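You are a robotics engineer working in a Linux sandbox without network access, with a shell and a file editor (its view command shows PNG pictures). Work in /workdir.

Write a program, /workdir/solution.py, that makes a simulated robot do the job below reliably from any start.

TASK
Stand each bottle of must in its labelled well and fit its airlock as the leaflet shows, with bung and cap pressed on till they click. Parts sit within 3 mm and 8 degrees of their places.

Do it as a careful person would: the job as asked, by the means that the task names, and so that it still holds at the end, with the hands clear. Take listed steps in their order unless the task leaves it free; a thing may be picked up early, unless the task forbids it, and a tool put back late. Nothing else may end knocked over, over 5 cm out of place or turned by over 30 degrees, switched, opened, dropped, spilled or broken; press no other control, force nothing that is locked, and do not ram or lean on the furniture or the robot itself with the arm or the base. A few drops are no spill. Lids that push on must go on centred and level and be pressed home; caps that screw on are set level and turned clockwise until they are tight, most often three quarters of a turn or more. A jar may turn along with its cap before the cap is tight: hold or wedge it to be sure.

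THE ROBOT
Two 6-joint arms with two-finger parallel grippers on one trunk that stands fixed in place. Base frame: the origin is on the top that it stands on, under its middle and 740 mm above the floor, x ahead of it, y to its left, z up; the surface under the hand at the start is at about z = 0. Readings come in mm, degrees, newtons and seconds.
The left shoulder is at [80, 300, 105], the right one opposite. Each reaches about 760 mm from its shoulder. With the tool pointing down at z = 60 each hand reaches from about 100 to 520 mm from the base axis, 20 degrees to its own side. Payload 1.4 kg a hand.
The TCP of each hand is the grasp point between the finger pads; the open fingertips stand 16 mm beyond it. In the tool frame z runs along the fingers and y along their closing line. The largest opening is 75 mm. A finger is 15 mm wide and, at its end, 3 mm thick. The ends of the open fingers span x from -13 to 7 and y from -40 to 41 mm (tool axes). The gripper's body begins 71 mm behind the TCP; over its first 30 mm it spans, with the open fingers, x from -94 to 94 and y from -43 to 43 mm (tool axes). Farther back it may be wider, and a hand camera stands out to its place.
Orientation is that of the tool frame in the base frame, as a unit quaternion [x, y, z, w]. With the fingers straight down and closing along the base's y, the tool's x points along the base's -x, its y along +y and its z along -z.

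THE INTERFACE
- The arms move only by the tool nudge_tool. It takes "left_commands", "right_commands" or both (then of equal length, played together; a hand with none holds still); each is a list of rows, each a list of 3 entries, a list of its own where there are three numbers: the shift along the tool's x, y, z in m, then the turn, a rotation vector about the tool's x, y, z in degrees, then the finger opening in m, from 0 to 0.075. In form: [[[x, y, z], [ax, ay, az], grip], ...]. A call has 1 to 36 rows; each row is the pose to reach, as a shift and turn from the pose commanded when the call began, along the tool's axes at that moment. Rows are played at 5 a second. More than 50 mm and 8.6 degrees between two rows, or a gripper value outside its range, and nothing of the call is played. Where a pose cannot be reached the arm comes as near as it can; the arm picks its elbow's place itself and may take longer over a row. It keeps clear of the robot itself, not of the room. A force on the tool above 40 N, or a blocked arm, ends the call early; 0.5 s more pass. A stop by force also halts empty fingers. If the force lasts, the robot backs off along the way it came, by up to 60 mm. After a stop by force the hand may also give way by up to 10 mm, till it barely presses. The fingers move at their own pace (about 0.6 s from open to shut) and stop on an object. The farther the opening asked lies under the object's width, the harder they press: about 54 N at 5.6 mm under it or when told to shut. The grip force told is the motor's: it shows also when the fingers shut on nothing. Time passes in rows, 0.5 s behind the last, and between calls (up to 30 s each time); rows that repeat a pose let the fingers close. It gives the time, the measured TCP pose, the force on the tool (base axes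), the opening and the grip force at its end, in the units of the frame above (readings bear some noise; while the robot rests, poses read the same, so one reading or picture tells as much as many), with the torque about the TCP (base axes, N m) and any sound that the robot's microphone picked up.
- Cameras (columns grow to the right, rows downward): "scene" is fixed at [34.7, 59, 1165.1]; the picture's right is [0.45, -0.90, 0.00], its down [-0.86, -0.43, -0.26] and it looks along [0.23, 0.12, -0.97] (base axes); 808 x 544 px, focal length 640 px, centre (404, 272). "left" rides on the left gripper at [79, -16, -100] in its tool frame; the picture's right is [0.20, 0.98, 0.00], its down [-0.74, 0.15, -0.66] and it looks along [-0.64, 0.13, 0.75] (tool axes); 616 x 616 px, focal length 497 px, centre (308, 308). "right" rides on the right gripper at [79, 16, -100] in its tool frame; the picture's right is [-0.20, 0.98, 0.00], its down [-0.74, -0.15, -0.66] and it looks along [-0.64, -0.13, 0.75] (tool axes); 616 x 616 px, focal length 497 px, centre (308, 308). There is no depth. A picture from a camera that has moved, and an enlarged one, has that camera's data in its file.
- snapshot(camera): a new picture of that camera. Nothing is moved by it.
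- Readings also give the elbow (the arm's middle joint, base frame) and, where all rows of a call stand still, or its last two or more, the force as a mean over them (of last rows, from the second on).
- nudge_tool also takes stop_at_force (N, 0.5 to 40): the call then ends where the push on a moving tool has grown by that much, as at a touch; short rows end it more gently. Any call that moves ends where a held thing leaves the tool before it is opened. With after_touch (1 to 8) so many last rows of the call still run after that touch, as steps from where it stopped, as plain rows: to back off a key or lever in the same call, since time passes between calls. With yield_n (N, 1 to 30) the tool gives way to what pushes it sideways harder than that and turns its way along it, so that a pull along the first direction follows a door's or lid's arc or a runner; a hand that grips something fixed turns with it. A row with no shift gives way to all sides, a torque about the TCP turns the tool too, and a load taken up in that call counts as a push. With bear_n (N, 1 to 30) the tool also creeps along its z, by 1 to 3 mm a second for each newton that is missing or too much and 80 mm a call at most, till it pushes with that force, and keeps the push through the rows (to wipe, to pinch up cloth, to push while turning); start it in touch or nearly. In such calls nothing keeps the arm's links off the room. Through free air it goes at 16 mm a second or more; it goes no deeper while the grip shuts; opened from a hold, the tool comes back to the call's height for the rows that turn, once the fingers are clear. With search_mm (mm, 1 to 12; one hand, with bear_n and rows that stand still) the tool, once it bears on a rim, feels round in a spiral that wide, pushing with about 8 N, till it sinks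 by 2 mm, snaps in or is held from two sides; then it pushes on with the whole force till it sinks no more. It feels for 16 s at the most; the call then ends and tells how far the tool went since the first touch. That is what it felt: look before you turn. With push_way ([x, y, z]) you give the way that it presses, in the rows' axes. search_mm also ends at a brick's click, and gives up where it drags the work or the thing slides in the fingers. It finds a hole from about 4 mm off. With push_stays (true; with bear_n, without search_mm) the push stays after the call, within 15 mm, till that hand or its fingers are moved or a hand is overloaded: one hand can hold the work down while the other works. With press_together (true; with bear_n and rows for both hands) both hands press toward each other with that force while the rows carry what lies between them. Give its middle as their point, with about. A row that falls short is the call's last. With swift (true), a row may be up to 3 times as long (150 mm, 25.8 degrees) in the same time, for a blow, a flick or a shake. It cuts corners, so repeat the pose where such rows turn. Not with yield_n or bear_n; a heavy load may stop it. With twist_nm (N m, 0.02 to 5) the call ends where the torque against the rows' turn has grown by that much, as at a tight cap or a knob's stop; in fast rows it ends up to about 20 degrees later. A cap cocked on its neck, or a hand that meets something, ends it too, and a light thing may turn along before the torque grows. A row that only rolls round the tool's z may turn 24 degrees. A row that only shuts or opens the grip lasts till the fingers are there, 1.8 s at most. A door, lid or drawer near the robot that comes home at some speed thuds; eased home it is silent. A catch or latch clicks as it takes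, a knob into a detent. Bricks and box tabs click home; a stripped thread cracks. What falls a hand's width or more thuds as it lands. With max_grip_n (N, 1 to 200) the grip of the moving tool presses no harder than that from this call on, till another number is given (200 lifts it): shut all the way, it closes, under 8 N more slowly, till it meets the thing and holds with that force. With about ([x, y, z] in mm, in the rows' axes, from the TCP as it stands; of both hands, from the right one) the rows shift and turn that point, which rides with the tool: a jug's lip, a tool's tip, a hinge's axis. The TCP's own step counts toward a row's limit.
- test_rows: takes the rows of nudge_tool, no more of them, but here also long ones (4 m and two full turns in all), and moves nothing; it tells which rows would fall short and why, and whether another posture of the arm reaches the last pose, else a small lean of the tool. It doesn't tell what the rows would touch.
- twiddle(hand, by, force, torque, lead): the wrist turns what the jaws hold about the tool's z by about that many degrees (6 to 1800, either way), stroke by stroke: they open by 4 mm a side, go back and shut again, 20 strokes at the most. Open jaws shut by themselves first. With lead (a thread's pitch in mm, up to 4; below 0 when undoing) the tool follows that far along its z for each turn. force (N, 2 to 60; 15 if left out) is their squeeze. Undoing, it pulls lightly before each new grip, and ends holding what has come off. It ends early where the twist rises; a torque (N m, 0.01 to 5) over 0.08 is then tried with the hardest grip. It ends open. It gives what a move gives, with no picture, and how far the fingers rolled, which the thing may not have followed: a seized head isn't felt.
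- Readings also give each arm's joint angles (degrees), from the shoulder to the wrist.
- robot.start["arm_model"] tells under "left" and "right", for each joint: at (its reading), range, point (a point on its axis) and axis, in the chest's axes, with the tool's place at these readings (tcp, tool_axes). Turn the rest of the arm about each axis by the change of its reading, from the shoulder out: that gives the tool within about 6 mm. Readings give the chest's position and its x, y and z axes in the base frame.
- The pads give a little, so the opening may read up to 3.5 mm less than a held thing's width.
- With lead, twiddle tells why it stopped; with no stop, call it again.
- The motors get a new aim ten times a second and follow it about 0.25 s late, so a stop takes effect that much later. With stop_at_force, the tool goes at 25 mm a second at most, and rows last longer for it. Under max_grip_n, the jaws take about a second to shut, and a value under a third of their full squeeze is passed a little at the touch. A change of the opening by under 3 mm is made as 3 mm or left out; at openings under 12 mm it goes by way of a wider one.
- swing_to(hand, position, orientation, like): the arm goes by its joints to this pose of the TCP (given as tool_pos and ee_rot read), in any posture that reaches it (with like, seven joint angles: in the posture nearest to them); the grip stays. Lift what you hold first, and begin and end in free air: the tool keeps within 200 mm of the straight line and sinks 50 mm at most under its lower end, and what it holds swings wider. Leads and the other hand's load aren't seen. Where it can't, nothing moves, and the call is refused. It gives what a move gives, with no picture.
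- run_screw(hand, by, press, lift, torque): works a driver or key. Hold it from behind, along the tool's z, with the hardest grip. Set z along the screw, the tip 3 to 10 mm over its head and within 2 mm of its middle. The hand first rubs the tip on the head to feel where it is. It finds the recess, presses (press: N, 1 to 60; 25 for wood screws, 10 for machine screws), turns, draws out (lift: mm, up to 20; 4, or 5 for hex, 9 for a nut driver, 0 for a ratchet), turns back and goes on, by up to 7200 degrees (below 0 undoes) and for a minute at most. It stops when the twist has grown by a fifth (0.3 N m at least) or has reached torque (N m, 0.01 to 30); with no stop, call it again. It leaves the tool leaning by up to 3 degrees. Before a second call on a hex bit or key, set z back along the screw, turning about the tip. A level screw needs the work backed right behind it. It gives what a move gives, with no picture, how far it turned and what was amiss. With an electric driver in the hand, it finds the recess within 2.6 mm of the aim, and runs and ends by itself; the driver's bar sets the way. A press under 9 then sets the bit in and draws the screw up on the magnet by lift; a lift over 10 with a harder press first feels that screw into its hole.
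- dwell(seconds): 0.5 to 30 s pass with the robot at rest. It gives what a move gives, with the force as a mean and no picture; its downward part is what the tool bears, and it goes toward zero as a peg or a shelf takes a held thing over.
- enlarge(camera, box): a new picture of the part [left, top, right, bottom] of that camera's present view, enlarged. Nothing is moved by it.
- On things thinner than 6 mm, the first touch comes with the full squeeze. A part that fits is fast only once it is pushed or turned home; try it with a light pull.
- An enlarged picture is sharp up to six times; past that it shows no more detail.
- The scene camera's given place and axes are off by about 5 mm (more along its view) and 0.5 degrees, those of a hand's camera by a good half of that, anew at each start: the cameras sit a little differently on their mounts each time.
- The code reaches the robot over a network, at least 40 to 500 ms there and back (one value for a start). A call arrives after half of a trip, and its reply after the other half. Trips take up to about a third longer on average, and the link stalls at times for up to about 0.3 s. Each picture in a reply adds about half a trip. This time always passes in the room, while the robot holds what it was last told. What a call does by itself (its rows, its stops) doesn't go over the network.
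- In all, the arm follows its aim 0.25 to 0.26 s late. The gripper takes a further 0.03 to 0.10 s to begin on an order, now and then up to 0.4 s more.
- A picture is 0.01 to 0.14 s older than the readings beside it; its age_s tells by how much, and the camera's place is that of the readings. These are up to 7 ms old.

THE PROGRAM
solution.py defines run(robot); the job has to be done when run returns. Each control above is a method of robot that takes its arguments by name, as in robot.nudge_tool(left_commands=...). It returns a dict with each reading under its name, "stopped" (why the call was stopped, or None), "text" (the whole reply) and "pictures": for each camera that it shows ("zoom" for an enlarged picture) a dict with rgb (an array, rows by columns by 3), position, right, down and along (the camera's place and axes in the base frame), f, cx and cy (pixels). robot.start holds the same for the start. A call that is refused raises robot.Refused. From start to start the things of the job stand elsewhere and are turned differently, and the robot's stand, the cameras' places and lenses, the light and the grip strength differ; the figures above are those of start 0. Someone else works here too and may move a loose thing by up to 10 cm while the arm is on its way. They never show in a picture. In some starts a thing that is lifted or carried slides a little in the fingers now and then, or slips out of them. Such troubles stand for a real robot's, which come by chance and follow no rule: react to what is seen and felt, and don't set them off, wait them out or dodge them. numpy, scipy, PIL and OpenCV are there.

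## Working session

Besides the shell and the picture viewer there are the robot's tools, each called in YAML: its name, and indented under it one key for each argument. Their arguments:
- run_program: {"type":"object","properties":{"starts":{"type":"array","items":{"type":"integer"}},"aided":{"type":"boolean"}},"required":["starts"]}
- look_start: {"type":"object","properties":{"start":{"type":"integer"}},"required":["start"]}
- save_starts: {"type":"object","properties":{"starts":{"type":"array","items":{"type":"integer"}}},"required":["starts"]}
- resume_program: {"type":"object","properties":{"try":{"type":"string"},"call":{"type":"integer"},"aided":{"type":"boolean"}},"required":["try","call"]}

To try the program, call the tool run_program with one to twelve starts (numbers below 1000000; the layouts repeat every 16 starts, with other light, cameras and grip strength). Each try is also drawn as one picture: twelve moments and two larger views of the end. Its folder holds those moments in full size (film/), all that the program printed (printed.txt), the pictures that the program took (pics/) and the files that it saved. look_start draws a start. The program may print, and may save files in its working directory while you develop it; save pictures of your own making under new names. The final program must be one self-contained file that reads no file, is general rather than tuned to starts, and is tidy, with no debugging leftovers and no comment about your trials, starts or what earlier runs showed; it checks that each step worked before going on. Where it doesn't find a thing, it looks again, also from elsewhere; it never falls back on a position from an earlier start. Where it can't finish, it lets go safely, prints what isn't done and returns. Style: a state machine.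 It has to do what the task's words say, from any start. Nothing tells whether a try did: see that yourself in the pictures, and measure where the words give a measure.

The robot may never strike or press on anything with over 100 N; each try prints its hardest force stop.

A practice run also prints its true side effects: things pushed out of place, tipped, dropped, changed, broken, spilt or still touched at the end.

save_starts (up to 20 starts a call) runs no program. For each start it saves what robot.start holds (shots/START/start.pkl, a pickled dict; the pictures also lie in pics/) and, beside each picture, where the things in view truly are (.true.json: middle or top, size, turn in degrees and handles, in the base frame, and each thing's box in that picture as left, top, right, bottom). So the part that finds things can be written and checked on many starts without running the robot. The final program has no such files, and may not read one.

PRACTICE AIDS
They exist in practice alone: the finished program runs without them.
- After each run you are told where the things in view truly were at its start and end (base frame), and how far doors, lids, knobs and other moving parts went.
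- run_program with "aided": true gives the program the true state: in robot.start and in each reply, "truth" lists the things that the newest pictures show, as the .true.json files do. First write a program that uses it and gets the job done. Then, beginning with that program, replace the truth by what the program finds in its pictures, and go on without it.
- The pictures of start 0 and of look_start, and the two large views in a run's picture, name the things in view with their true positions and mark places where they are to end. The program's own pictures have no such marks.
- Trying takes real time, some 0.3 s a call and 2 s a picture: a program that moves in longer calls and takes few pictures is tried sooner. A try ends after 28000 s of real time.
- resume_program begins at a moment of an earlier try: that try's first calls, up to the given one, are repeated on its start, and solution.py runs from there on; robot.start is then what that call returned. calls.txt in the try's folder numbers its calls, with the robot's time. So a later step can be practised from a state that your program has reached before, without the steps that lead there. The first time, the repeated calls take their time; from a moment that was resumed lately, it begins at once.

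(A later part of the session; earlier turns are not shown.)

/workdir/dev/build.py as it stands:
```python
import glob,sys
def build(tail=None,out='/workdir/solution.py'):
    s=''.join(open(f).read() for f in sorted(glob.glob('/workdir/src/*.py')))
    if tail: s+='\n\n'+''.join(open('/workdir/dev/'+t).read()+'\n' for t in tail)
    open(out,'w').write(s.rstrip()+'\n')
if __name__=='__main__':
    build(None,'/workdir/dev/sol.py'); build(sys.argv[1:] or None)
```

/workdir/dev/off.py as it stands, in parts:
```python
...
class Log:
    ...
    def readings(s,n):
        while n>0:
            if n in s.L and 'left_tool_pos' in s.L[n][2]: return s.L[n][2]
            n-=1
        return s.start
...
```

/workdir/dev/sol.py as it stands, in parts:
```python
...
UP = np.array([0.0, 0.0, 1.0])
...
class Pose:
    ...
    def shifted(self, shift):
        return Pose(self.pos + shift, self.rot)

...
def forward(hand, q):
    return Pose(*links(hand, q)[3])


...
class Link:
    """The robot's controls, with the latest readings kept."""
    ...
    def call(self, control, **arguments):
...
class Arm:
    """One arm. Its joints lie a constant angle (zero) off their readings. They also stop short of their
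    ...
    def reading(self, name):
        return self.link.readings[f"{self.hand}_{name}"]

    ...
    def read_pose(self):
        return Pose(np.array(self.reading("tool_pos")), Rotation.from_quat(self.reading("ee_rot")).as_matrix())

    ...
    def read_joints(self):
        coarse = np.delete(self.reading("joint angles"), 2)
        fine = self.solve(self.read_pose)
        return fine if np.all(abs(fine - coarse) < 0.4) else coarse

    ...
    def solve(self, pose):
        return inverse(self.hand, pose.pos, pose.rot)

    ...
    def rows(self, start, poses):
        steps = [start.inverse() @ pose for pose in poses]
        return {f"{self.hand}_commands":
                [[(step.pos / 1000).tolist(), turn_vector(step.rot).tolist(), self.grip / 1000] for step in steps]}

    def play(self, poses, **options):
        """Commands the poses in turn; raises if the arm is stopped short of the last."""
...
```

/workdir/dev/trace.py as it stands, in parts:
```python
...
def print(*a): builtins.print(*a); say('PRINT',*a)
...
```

```bash
cd /workdir && cat > dev/x8.py <<'EOF'
def run(robot):
    link=Link(robot); arm=Arm(link,'left')
    def show(tag): builtins.print(tag,'read',arm.read_pose.pos.round(1),arm.read_joints.round(2),'aim',arm.solve(arm.aim).round(2),'t',link.readings['time_s'])
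    q0=np.array([10,10,90,40,100,10.]); 
    def probe(tag):
        out=[]
        for s in (1,-1):
            arm.play([forward('left',q0+4*s)]*2+[forward('left',q0+s*k) for k in (3,2,1,0,0,0)]); out.append(arm.read_joints-q0)
        builtins.print(tag,'centre',((out[0]+out[1])/2).round(2),'half',((out[0]-out[1])/2).round(2))
    arm.play([arm.aim.shifted(80*UP)]); arm.play([forward('left',q0)]*3); probe('A'); probe('A')
    P=forward('left',q0+[3,-2,2,3,-3,2])
    def swing(P):
        r=link.call('swing_to',hand='left',position=P.pos.tolist(),orientation=Rotation.from_matrix(P.rot).as_quat().tolist(),like=list(arm.reading('joint angles'))); arm.aim=P
        builtins.print([l for l in r['text'].split('\n') if not l.startswith(('left_','right_','chest'))],r['stopped'])
    show('before'); swing(P); show('swung'); probe('B')
    show('before'); swing(arm.aim); show('swung same'); probe('C')
    swing(arm.read_pose); show('swung read'); probe('D')
    r=link.call('nudge_tool',**arm.rows(arm.aim,[arm.aim.shifted(k*5*UP) for k in range(1,10)]),stop_at_force=0.5); builtins.print(r['stopped']); arm.aim=arm.read_pose; probe('E stopped')
    swing(arm.read_pose); probe('F')
EOF
python3 dev/build.py devlog.py x8.py
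```

```text
(no output)
```

run_program:
  starts: [0]

```text
start 0: the program crashed; ended at 1 s after 1 calls; force stops 0; side effects: none; picture: runs/039_start0/film.png
truly, at the start (base frame, mm): bottle holder middle [294.0, 241.0, 19.0], turned 76.0 degrees; plum must bottle middle [368.0, -8.0, 71.0], turned -62.0 degrees; airlock cup middle [169.0, -84.0, 32.0], turned 111.0 degrees; airlock bell middle [215.0, 55.0, 17.0], turned 24.0 degrees; grape must bottle middle [486.0, 436.0, 71.0], turned 124.0 degrees; airlock cup middle [323.0, -251.0, 32.0], turned 118.0 degrees; airlock bell middle [392.0, -212.0, 17.0], turned 153.0 degrees; quince must bottle middle [308.0, 494.0, 71.0], turned -150.0 degrees; airlock cup middle [540.0, -229.0, 17.0], turned -141.0 degrees; airlock bell middle [524.0, -177.0, 17.0], turned 77.0 degrees; rubber bung middle [470.0, 218.0, 14.0], turned 75.0 degrees; airlock cap middle [261.0, -76.0, 12.0], turned -95.0 degrees; rubber bung middle [155.0, 445.0, 14.0], turned 136.0 degrees; airlock cap middle [599.0, -41.0, 12.0], turned -127.0 degrees; rubber bung middle [408.0, 464.0, 14.0], turned -148.0 degrees; airlock holder middle [451.0, -237.0, 15.0], turned -92.0 degrees
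truly, at the end (base frame, mm): bottle holder middle [294.0, 241.0, 19.0], turned 76.0 degrees; plum must bottle middle [368.0, -8.0, 71.0], turned -62.0 degrees; airlock cup middle [169.0, -84.0, 32.0], turned 111.0 degrees; airlock bell middle [215.0, 55.0, 17.0], turned 24.0 degrees; grape must bottle middle [486.0, 436.0, 71.0], turned 124.0 degrees; airlock cup middle [323.0, -251.0, 32.0], turned 118.0 degrees; airlock bell middle [392.0, -212.0, 17.0], turned 153.0 degrees; quince must bottle middle [308.0, 494.0, 71.0], turned -150.0 degrees; airlock cup middle [540.0, -229.0, 17.0], turned -141.0 degrees; airlock bell middle [524.0, -177.0, 17.0], turned 77.0 degrees; rubber bung middle [470.0, 218.0, 14.0], turned 75.0 degrees; airlock cap middle [261.0, -76.0, 12.0], turned -95.0 degrees; rubber bung middle [155.0, 445.0, 14.0], turned 136.0 degrees; airlock cap middle [599.0, -41.0, 12.0], turned -127.0 degrees; rubber bung middle [408.0, 464.0, 14.0], turned -148.0 degrees; airlock holder middle [451.0, -237.0, 15.0], turned -92.0 degrees
Traceback (most recent call last):
  File "solution.py", line 2752, in run
    arm.play([arm.aim.shifted(80*UP)]); arm.play([forward('left',q0)]*3); probe('A'); probe('A')
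    ~~~~~~~~^^^^^^^^^^^^^^^^^^^^^^^^^^
  File "solution.py", line 366, in play
    raise Setback(f"the {self.hand} arm was stopped: {reply['stopped'] or 'out of reach'}")
<run_path>.Setback: the left arm was stopped: out of reach
```

```bash
cd /workdir && ls && ls src dev && wc -l src/*.py && cat src/10_base.py src/20_kin.py src/30_arm.py
```

```text
dev
pics
runs
shots
solution.py
src
src_bak_034
start0
v
dev:
__pycache__
aims.py
build.py
cal.py
col1.py
data.py
devlog.py
dims.py
dims2.py
dims3.py
e40.py
e41.py
e42.py
e_survey.py
ed.py
exp.py
f1.py
fake.py
fing.py
fing2.py
fing3.py
fingX.npy
kin.py
last.sh
layouts.json
lg.sh
maps.py
mont.py
off.py
q.py
rs.py
sb.py
sh.py
sol.py
src_022
sv.py
t1.py
t10.py
t11.py
t12.py
t13.py
t14.py
t15.py
t16.py
t17.py
t18.py
t19.py
t2.py
t20.py
t21.py
t22.py
t23.py
t24.py
t25.py
t26.py
t27.py
t28.py
t29.py
t3.py
t30.py
t30b.py
t31.py
t32.py
t33.py
t34.py
t35.py
t4.py
t40.py
t41.py
t42.py
t43.py
t44.py
t5.py
t6.py
t7.py
t8.py
t9.py
tones.pkl
trace.py
vis0.py
vw.py
x1.py
x2.py
x3.py
x4.py
x5.py
x6.py
x7.py
x8.py
x_common.py

src:
10_base.py
20_kin.py
30_arm.py
40_shapes.py
50_vision.py
60_cameras.py
70_plan.py
75_grasp.py
77_world.py
78_choose.py
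80_hand.py
90_job.py
   120 src/10_base.py
   128 src/20_kin.py
   219 src/30_arm.py
   242 src/40_shapes.py
   378 src/50_vision.py
   205 src/60_cameras.py
   184 src/70_plan.py
    98 src/75_grasp.py
   233 src/77_world.py
   156 src/78_choose.py
   351 src/80_hand.py
   399 src/90_job.py
  2713 total
"""Stand three bottles of must in their labelled wells and fit their airlocks.

The scene camera gives a rough map of the table. Every grasp and every fit is then steered by the
hand's own camera, which finds the outlines of the known parts. Lengths are in mm; angles are in
degrees unless a helper says otherwise.
"""
import itertools
from contextlib import contextmanager
from dataclasses import dataclass, field, replace

import cv2
import numpy as np
from scipy.ndimage import grey_dilation
from scipy.optimize import least_squares
from scipy.sparse.csgraph import dijkstra
from scipy.spatial.transform import Rotation

UP = np.array([0.0, 0.0, 1.0])


# ---------------------------------------------------------------------------------------------
# Geometry
# ---------------------------------------------------------------------------------------------

def norm(v):
    return np.linalg.norm(v, axis=-1)


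def unit(v):
    v = np.asarray(v, float)
    return v / np.maximum(norm(v), 1e-12)[..., None]


def wrap(angle):
    return (angle + 180.0) % 360.0 - 180.0


def heading(v):
    return np.degrees(np.arctan2(v[1], v[0]))


def level(azimuth):
    """The horizontal unit vector with this heading."""
    return np.array([np.cos(np.radians(azimuth)), np.sin(np.radians(azimuth)), 0.0 * azimuth])


def angle_between(a, b):
    return np.degrees(np.arccos(np.clip(unit(a) @ unit(b), -1.0, 1.0)))


def about(axis, angle):
    """Rotation matrices about the coordinate axis 0, 1 or 2, for one angle or an array of them."""
    c, s = np.cos(np.radians(angle)), np.sin(np.radians(angle))
    i, j = (axis + 1) % 3, (axis + 2) % 3
    rot = np.zeros(np.shape(angle) + (3, 3))
    rot[..., axis, axis] = 1.0
    rot[..., i, i], rot[..., i, j], rot[..., j, i], rot[..., j, j] = c, -s, s, c
    return rot


def turn(vector):
    return Rotation.from_rotvec(vector, degrees=True).as_matrix()


def turn_vector(rot):
    return Rotation.from_matrix(rot).as_rotvec(degrees=True)


def aligning(a, b):
    """The least rotation that takes the direction a to b."""
    axis = np.cross(unit(a), unit(b))
    if norm(axis) < 1e-9:
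        axis = np.cross(a, [0.6, 0.8, 0.0])
    return turn(unit(axis) * angle_between(a, b))


@dataclass
class Pose:
    pos: np.ndarray
    rot: np.ndarray = field(default_factory=lambda: np.eye(3))

    @property
    def axis(self):
        return self.rot[:, 2]

    def apply(self, points):
        return np.asarray(points, float) @ self.rot.T + self.pos

    def local(self, points):
        return (np.asarray(points, float) - self.pos) @ self.rot

    def along(self, distance):
        return self.pos + distance * self.axis

    def inverse(self):
        return Pose(-self.pos @ self.rot, self.rot.T)

    def __matmul__(self, other):
        return Pose(self.apply(other.pos), self.rot @ other.rot)

    def shifted(self, shift):
        return Pose(self.pos + shift, self.rot)

    def turned(self, rot, centre):
        return Pose(centre + rot @ (self.pos - centre), rot @ self.rot)

    def towards(self, other, share):
        return Pose(self.pos + share * (other.pos - self.pos),
                    turn(share * turn_vector(other.rot @ self.rot.T)) @ self.rot)

    def apart(self, other):
        """Distance and angle to another pose."""
        return norm(other.pos - self.pos), norm(turn_vector(other.rot @ self.rot.T))


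def tool_rot(azimuth, tilt):
    """Fingers leaning by tilt from straight down towards azimuth, their closing line level."""
    return about(2, azimuth) @ about(1, 180.0 - np.asarray(tilt, float))


# ---------------------------------------------------------------------------------------------
# The robot's kinematics and shape
# ---------------------------------------------------------------------------------------------

SIDE = {"left": 1.0, "right": -1.0}
OTHER = {"left": "right", "right": "left"}
LIMITS = np.array([[-148, 173], [-88, 118], [2, 175], [-88, 88], [2, 178], [-118, 118]], float)
SHOULDER_OUT, UPPER_ARM, WRIST = 20.0, 264.0, 74.1
FOREARM = np.array([-60.0, 0.0, 245.0])
HAND = np.array([44.0, 0.0, 166.2])
FINGERTIP = np.array([7.0, 0.0, 16.0])
WIDE_OPEN = 75.0
TAUGHT = np.array([0.0, 25.0, 75.0, 80.0, 90.0, 0.0])


def arm_root(hand):
    return np.array([60.0, 300.0 * SIDE[hand], 105.0])


def links(hand, q):
    """Origins and axes of upper arm, forearm, wrist and tool, for joint angles of shape (..., 6)."""
    q, side = np.asarray(q, float), SIDE[hand]
    trunk = about(2, -side * q[..., 0])
    upper = trunk @ about(1, q[..., 1])
    fore = upper @ about(1, q[..., 2])
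    wrist = fore @ about(1, q[..., 3])
    tool = wrist @ about(0, -side * (q[..., 4] - 90.0)) @ about(2, -side * q[..., 5])
    shoulder = arm_root(hand) + SHOULDER_OUT * trunk[..., 0]
    elbow = shoulder + UPPER_ARM * upper[..., 2]
    pivot = elbow + fore @ FOREARM
    tcp = pivot + WRIST * wrist[..., 2] + tool @ HAND
    return (shoulder, upper), (elbow, fore), (pivot, wrist), (tcp, tool)


def forward(hand, q):
    return Pose(*links(hand, q)[3])


def drift(hand, zero):
    """How far joints that lie zero beyond their readings would put the tool off in the posture in which
    its place was taught. The readings make up for this much."""
    return forward(hand, TAUGHT + zero).pos - forward(hand, TAUGHT).pos


def correction(hand, q, zero, bend=0.0):
    """What takes the tool from where it is read to where it is, at the readings q."""
    return forward(hand, q + zero + bend).shifted(-drift(hand, zero)) @ forward(hand, q).inverse()


def inverse(hand, pos, rot):
    """Joint angles for tool poses of any leading shape; NaN where the arm is too short."""
    side = SIDE[hand]
    reach = pos - rot @ HAND - arm_root(hand)
    yaw = np.degrees(np.arctan2(reach[..., 1], reach[..., 0]))
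    flat = about(2, -yaw) @ rot
    pitch = np.degrees(np.arctan2(flat[..., 0, 2], flat[..., 2, 2])) % 360.0
    rest = about(1, -pitch) @ flat
    out = norm(reach[..., :2]) - SHOULDER_OUT - WRIST * np.sin(np.radians(pitch))
    high = reach[..., 2] - WRIST * np.cos(np.radians(pitch))
    fore = norm(FOREARM)
    cosine = (out ** 2 + high ** 2 - UPPER_ARM ** 2 - fore ** 2) / (2 * UPPER_ARM * fore)
    bend = np.arccos(np.where(abs(cosine) <= 1, cosine, np.nan))
    shoulder = np.degrees(np.arctan2(out, high)
                          - np.arctan2(fore * np.sin(bend), UPPER_ARM + fore * np.cos(bend)))
    elbow = np.degrees(bend + np.arctan2(-FOREARM[0], FOREARM[2]))
    return np.stack([-side * yaw, shoulder, elbow, pitch - shoulder - elbow,
                     90.0 - side * np.degrees(np.arctan2(-rest[..., 1, 2], rest[..., 2, 2])),
                     -side * np.degrees(np.arctan2(-rest[..., 0, 1], rest[..., 0, 0]))], -1)


def joint_room(q):
    """Degrees left to the nearest joint limit; a nearly straight elbow counts as a limit."""
    room = np.minimum(q - LIMITS[:, 0], LIMITS[:, 1] - q).min(-1)
    return np.nan_to_num(np.minimum(room, (q[..., 2] - 26.0) / 2), nan=-99.0)


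def wrist_offset(hand, q):
    """How far ahead of the arm's first axis its wrist lies; the arm is hard to steer near zero."""
    pivot, wrist = links(hand, q)[2]
    ahead = about(2, -SIDE[hand] * q[..., 0])[..., 0]
    return ((pivot + WRIST * wrist[..., 2] - arm_root(hand)) * ahead).sum(-1)


def jacobian(hand, q):
    """Shift (mm) and turn (degrees) of the tool for one degree of each joint."""
    here = forward(hand, q)
    pos, rot = links(hand, q + 0.01 * np.eye(6))[3]
    return np.hstack([pos - here.pos, turn_vector(rot @ here.rot.T)]).T / 0.01


def beads(start, end, count):
    """A row of balls (x, y, z, radius) from one ball to another."""
    return np.linspace(np.array(start, float), np.array(end, float), count)


def hand_balls(hand, opening):
    """Balls that cover gripper and camera, in tool axes; the fingers' come first."""
    balls = []
    for sign in (1, -1):
        y = opening / 2
        finger = np.vstack([beads([-1, y + 1.5, 11, 5], [-1, y + 4, -8, 8], 4),
                            beads([-6, y + 8, -20, 11], [-10, y + 22, -54, 19], 3),
                            beads([-17, y + 4, -6, 7], [-48, y + 13, -38, 14], 4),
                            beads([-42, y + 24, -60, 19], [-84, y + 22, -63, 20], 2)])
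        balls.append(finger * [1, sign, 1, 1])
    balls += [beads([x, -36, -80, 20], [x, 36, -80, 20], 4) for x in (-10, -44, -78)]
    side = -16 * SIDE[hand]
    balls += [beads([-44, 0, -110, 33], [-44, 0, -166, 35], 3), [[-80, 0, -102, 22]],
              beads([5, side / 4, -112, 9], [58, side, -108, 9], 4), [[83, side, -105, 20]]]
    return np.vstack(balls)


FINGER_BALLS = 26
ARM_BALLS = (beads([0, 0, 60, 40], [0, 0, 264, 48], 6),
             np.vstack([[[-35, 0, 15, 50], [-72, -26, 0, 36], [-72, 26, 0, 36]],
                        beads([-60, 0, 55, 40], [-60, 0, 245, 42], 6)]),
             np.array([[-38, 0, 74, 38], [-78, 0, 74, 38], [0, 0, 35, 40]], float))


def body_balls(hand, q, tool_balls):
    """Centres (..., n, 3) and radii (n) of the balls of a hand, followed by those of its arm."""
    frames = links(hand, q)
    groups = list(zip((frames[3],) + frames[:3], (tool_balls,) + ARM_BALLS))
    centres = [origin[..., None, :] + balls[:, :3] @ np.swapaxes(axes, -1, -2)
               for (origin, axes), balls in groups]
    return np.concatenate(centres, -2), np.concatenate([balls[:, 3] for _, balls in groups])


# ---------------------------------------------------------------------------------------------
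# Moving the arms
# ---------------------------------------------------------------------------------------------

class Setback(Exception):
    """A step did not work out; the job looks again and takes it up anew."""


class NoWay(Setback):
    """No route was found; nothing has moved."""


class Link:
    """The robot's controls, with the latest readings kept."""

    def __init__(self, robot):
        self.robot = robot
        self.readings = robot.start
        self.clicks = 0

    def call(self, control, **arguments):
        try:
            reply = getattr(self.robot, control)(**arguments)
        except self.robot.Refused as refusal:
            raise Setback(f"{control} was refused: {refusal}") from refusal
        if "left_tool_pos" in reply:
            self.readings = reply
        self.clicks += any(sound in str(reply.get("heard")) for sound in ("snap", "click"))
        return reply

    def picture(self, camera, box=None):
        if box is None:
            return self.call("snapshot", camera=camera)["pictures"][camera]
        return self.call("enlarge", camera=camera, box=[int(b) for b in box])["pictures"]["zoom"]


class Arm:
    """One arm. Its joints lie a constant angle (zero) off their readings. They also stop short of their
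    aim by friction and hang off it under load; both are learnt from the readings and added to the commands."""

    FRICTION = np.array([0.4, 0.8, 0.65, 0.9, 0.55, 0.7])
    SCATTER = np.array([0.1, 0.2, 0.28, 0.15, 0.1, 0.1])
    MOST_SAG = np.array([0.5, 1.0, 1.0, 1.0, 0.5, 0.5])
    STIFFNESS = np.array([80.0, 80.0, 80.0, 10.0, 10.0, 10.0]) * 1000 * np.radians(1) ** 2
    ROWS = 36

    def __init__(self, link, hand):
        self.link, self.hand = link, hand
        self.aim = self.read_pose
        self.grip = WIDE_OPEN
        self.zero, self.sag = np.zeros(6), np.zeros(6)
        self.weight, self.lever = 0.0, np.zeros(3)
        self.friction = self.FRICTION.copy()
        self.doubt = np.tile(np.diag([0.5, 0.04]), (6, 1, 1))

    def reading(self, name):
        return self.link.readings[f"{self.hand}_{name}"]

    @property
    def read_pose(self):
        return Pose(np.array(self.reading("tool_pos")), Rotation.from_quat(self.reading("ee_rot")).as_matrix())

    @property
    def read_joints(self):
        coarse = np.delete(self.reading("joint angles"), 2)
        fine = self.solve(self.read_pose)
        return fine if np.all(abs(fine - coarse) < 0.4) else coarse

    @property
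    def pose(self):
        return correction(self.hand, self.read_joints, self.zero) @ self.read_pose

    @property
    def joints(self):
        q = self.solve(self.pose)
        return q if np.isfinite(q).all() else self.read_joints + self.zero

    @property
    def opening(self):
        return self.reading("opening")

    def solve(self, pose):
        return inverse(self.hand, pose.pos, pose.rot)

    def as_read(self, q):
        """The readings that go with true joint angles."""
        return self.solve(forward(self.hand, q).shifted(drift(self.hand, self.zero))) - self.zero

    def slack(self, q):
        return np.minimum(joint_room(q), joint_room(self.as_read(q)))

    def wrist_room(self, q):
        return np.nan_to_num(np.minimum(wrist_offset(self.hand, q), wrist_offset(self.hand, self.as_read(q))))

    def usable(self, q, slack=3.0):
        return (self.slack(q) > slack) & (self.wrist_room(q) > 48)

    def rows(self, start, poses):
        steps = [start.inverse() @ pose for pose in poses]
        return {f"{self.hand}_commands":
                [[(step.pos / 1000).tolist(), turn_vector(step.rot).tolist(), self.grip / 1000] for step in steps]}

    def play(self, poses, **options):
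        """Commands the poses in turn; raises if the arm is stopped short of the last."""
        path, last = [], self.aim
        for pose in poses:
            distance, angle = last.apart(pose)
            count = int(max(distance / 45, angle / 8)) + 1
            path += [last.towards(pose, (k + 1) / count) for k in range(count)]
            last = pose
        for first in range(0, len(path), self.ROWS):
            chunk = path[first:first + self.ROWS]
            reply = self.link.call("nudge_tool", **self.rows(self.aim, chunk), **options)
            self.aim = chunk[-1]
            if reply["stopped"] or "out of reach" in reply["text"]:
                self.aim = self.command(self.joints)
                if "blocked" not in str(reply["stopped"]) or self.read_pose.apart(path[-1])[0] > 20:
                    raise Setback(f"the {self.hand} arm was stopped: {reply['stopped'] or 'out of reach'}")
                return

    def hold(self, rows=3, **options):
        self.play([self.aim] * rows, **options)

    def set_grip(self, opening, **options):
        self.grip = float(np.clip(opening, 0.0, WIDE_OPEN))
        self.hold(2, **options)

    def carry(self, weight):
        """Bears this weight (N) from the next command on."""
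        self.doubt[1:4, 0, 0] += 0.2 * abs(weight - self.weight)
        self.sag *= abs(weight - self.weight) < 1.0
        self.weight = weight

    def give(self, q, force):
        """How far the joints yield to a force on the thing in the hand."""
        slopes = jacobian(self.hand, q)
        moment = np.cross(forward(self.hand, q).rot @ self.lever, force)
        return (force @ slopes[:3] + moment @ np.radians(slopes[3:])) / self.STIFFNESS

    def command(self, q, resistance=0.0):
        """The pose to ask for so that the joints rest at q while the thing in the hand meets a resistance (N)."""
        aim = self.as_read(q) - self.sag - self.give(q, resistance - self.weight * UP)
        if np.isnan(aim).any():
            raise Setback(f"the {self.hand} arm cannot reach there")
        return forward(self.hand, np.clip(aim, *LIMITS.T))

    def follow(self, path, free=True):
        """Takes the joints through the rows of path, each pushed past its friction.
        free: nothing is touched on the way, so that the miss at its end may be learnt from."""
        path = np.asarray(path)
        start = self.joints
        steps = np.diff(np.vstack([start, path]), axis=0)
        ways = np.zeros_like(steps)
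        for k, step in enumerate(steps):
            ways[k] = np.where(abs(step) > 0.02, np.sign(step), ways[k - 1] if k else 0.0)
        ways *= abs(path - start).max(0) > 0.06
        aims = list(path + ways * self.friction)
        aims += [aims[-1]] * 3 + [path[-1]]
        self.play([self.command(q) for q in aims])
        if free:
            self.learn(ways[-1], self.joints - path[-1], abs(steps).sum(0).max())

    def learn(self, ways, miss, travel):
        """A Kalman step on each moved joint's sag and friction. A wide miss has some other cause."""
        most = self.MOST_SAG + 0.3 * abs(self.give(self.joints, self.weight * UP))
        self.doubt += np.diag([0.002 + min(0.02 * travel, 0.5) ** 2, 0.001])
        for j in np.flatnonzero(ways) if np.all(abs(miss) < most + 1.5) else ():
            sense = np.array([1.0, -ways[j]])
            gain = self.doubt[j] @ sense / (sense @ self.doubt[j] @ sense + self.SCATTER[j] ** 2)
            change = gain * np.clip(miss[j], -most[j], most[j])
            self.sag[j] += change[0]
            self.friction[j] = np.clip(self.friction[j] + change[1], 0.1, 2.5)
            self.doubt[j] -= np.outer(gain, sense @ self.doubt[j])
        self.sag = np.clip(self.sag, -most, most)

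    def line(self, goal, step=12.0):
        """Joint rows for a straight move of the tool that eases in and out."""
        here = self.pose
        distance, angle = here.apart(goal)
        count = int(1.3 * max(distance / step, 4 * angle / step)) + 1
        shares = 0.5 - 0.5 * np.cos(np.pi * np.arange(1, count + 1) / count)
        path = np.array([self.solve(here.towards(goal, share)) for share in shares])
        if self.slack(path).min() < min(self.slack(self.joints), 0.0) - 3.0:
            raise Setback(f"the {self.hand} arm cannot reach along that line")
        return path

    def glide(self, goal, step=12.0, free=True):
        self.follow(self.line(goal, step), free)

    def trim(self, point, goal, free=True):
        """Brings a point of the tool closer to goal. Each joint that moves adds its own scatter, so as
        few of them move as will do."""
        weights = np.array([1.0, 1.0, 0.35, 0.4, 0.4, 0.2])
        for _ in range(3):
            q, tool = self.joints, self.pose
            slopes = jacobian(self.hand, q)
            slopes[:3] += np.cross(np.radians(slopes[3:]).T, tool.rot @ point).T
            slopes, miss = weights[:, None] * slopes, weights * np.append(goal - tool.apply(point), np.zeros(3))
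            best, change = miss @ miss - 0.15, None
            for size in (1, 2, 3):
                for moved in map(list, itertools.combinations(range(5), size)):
                    step = np.zeros(6)
                    step[moved] = np.linalg.lstsq(slopes[:, moved], miss, rcond=None)[0]
                    left = np.square(slopes @ step - miss).sum() + np.square(slopes[:, moved] * self.SCATTER[moved]).sum() / 2
                    if left < best and self.slack(q + step) > -0.5:
                        best, change = left, step
            if change is None:
                return
            self.follow([q + change], free)

    def bear(self, q, resistance=0.0):
        self.play([self.command(q, resistance)] * 4)

    def stroke(self, q, way, force):
        """One push with this force (N) against a resistance from way, which builds up and eases off again."""
        ramp = list(np.linspace(8.0, force, int((force - 8) / 3.2) + 2))
        self.play([self.command(q, share * way) for share in ramp + [force] * 4 + ramp[::-1] + ramp[:1]])
```

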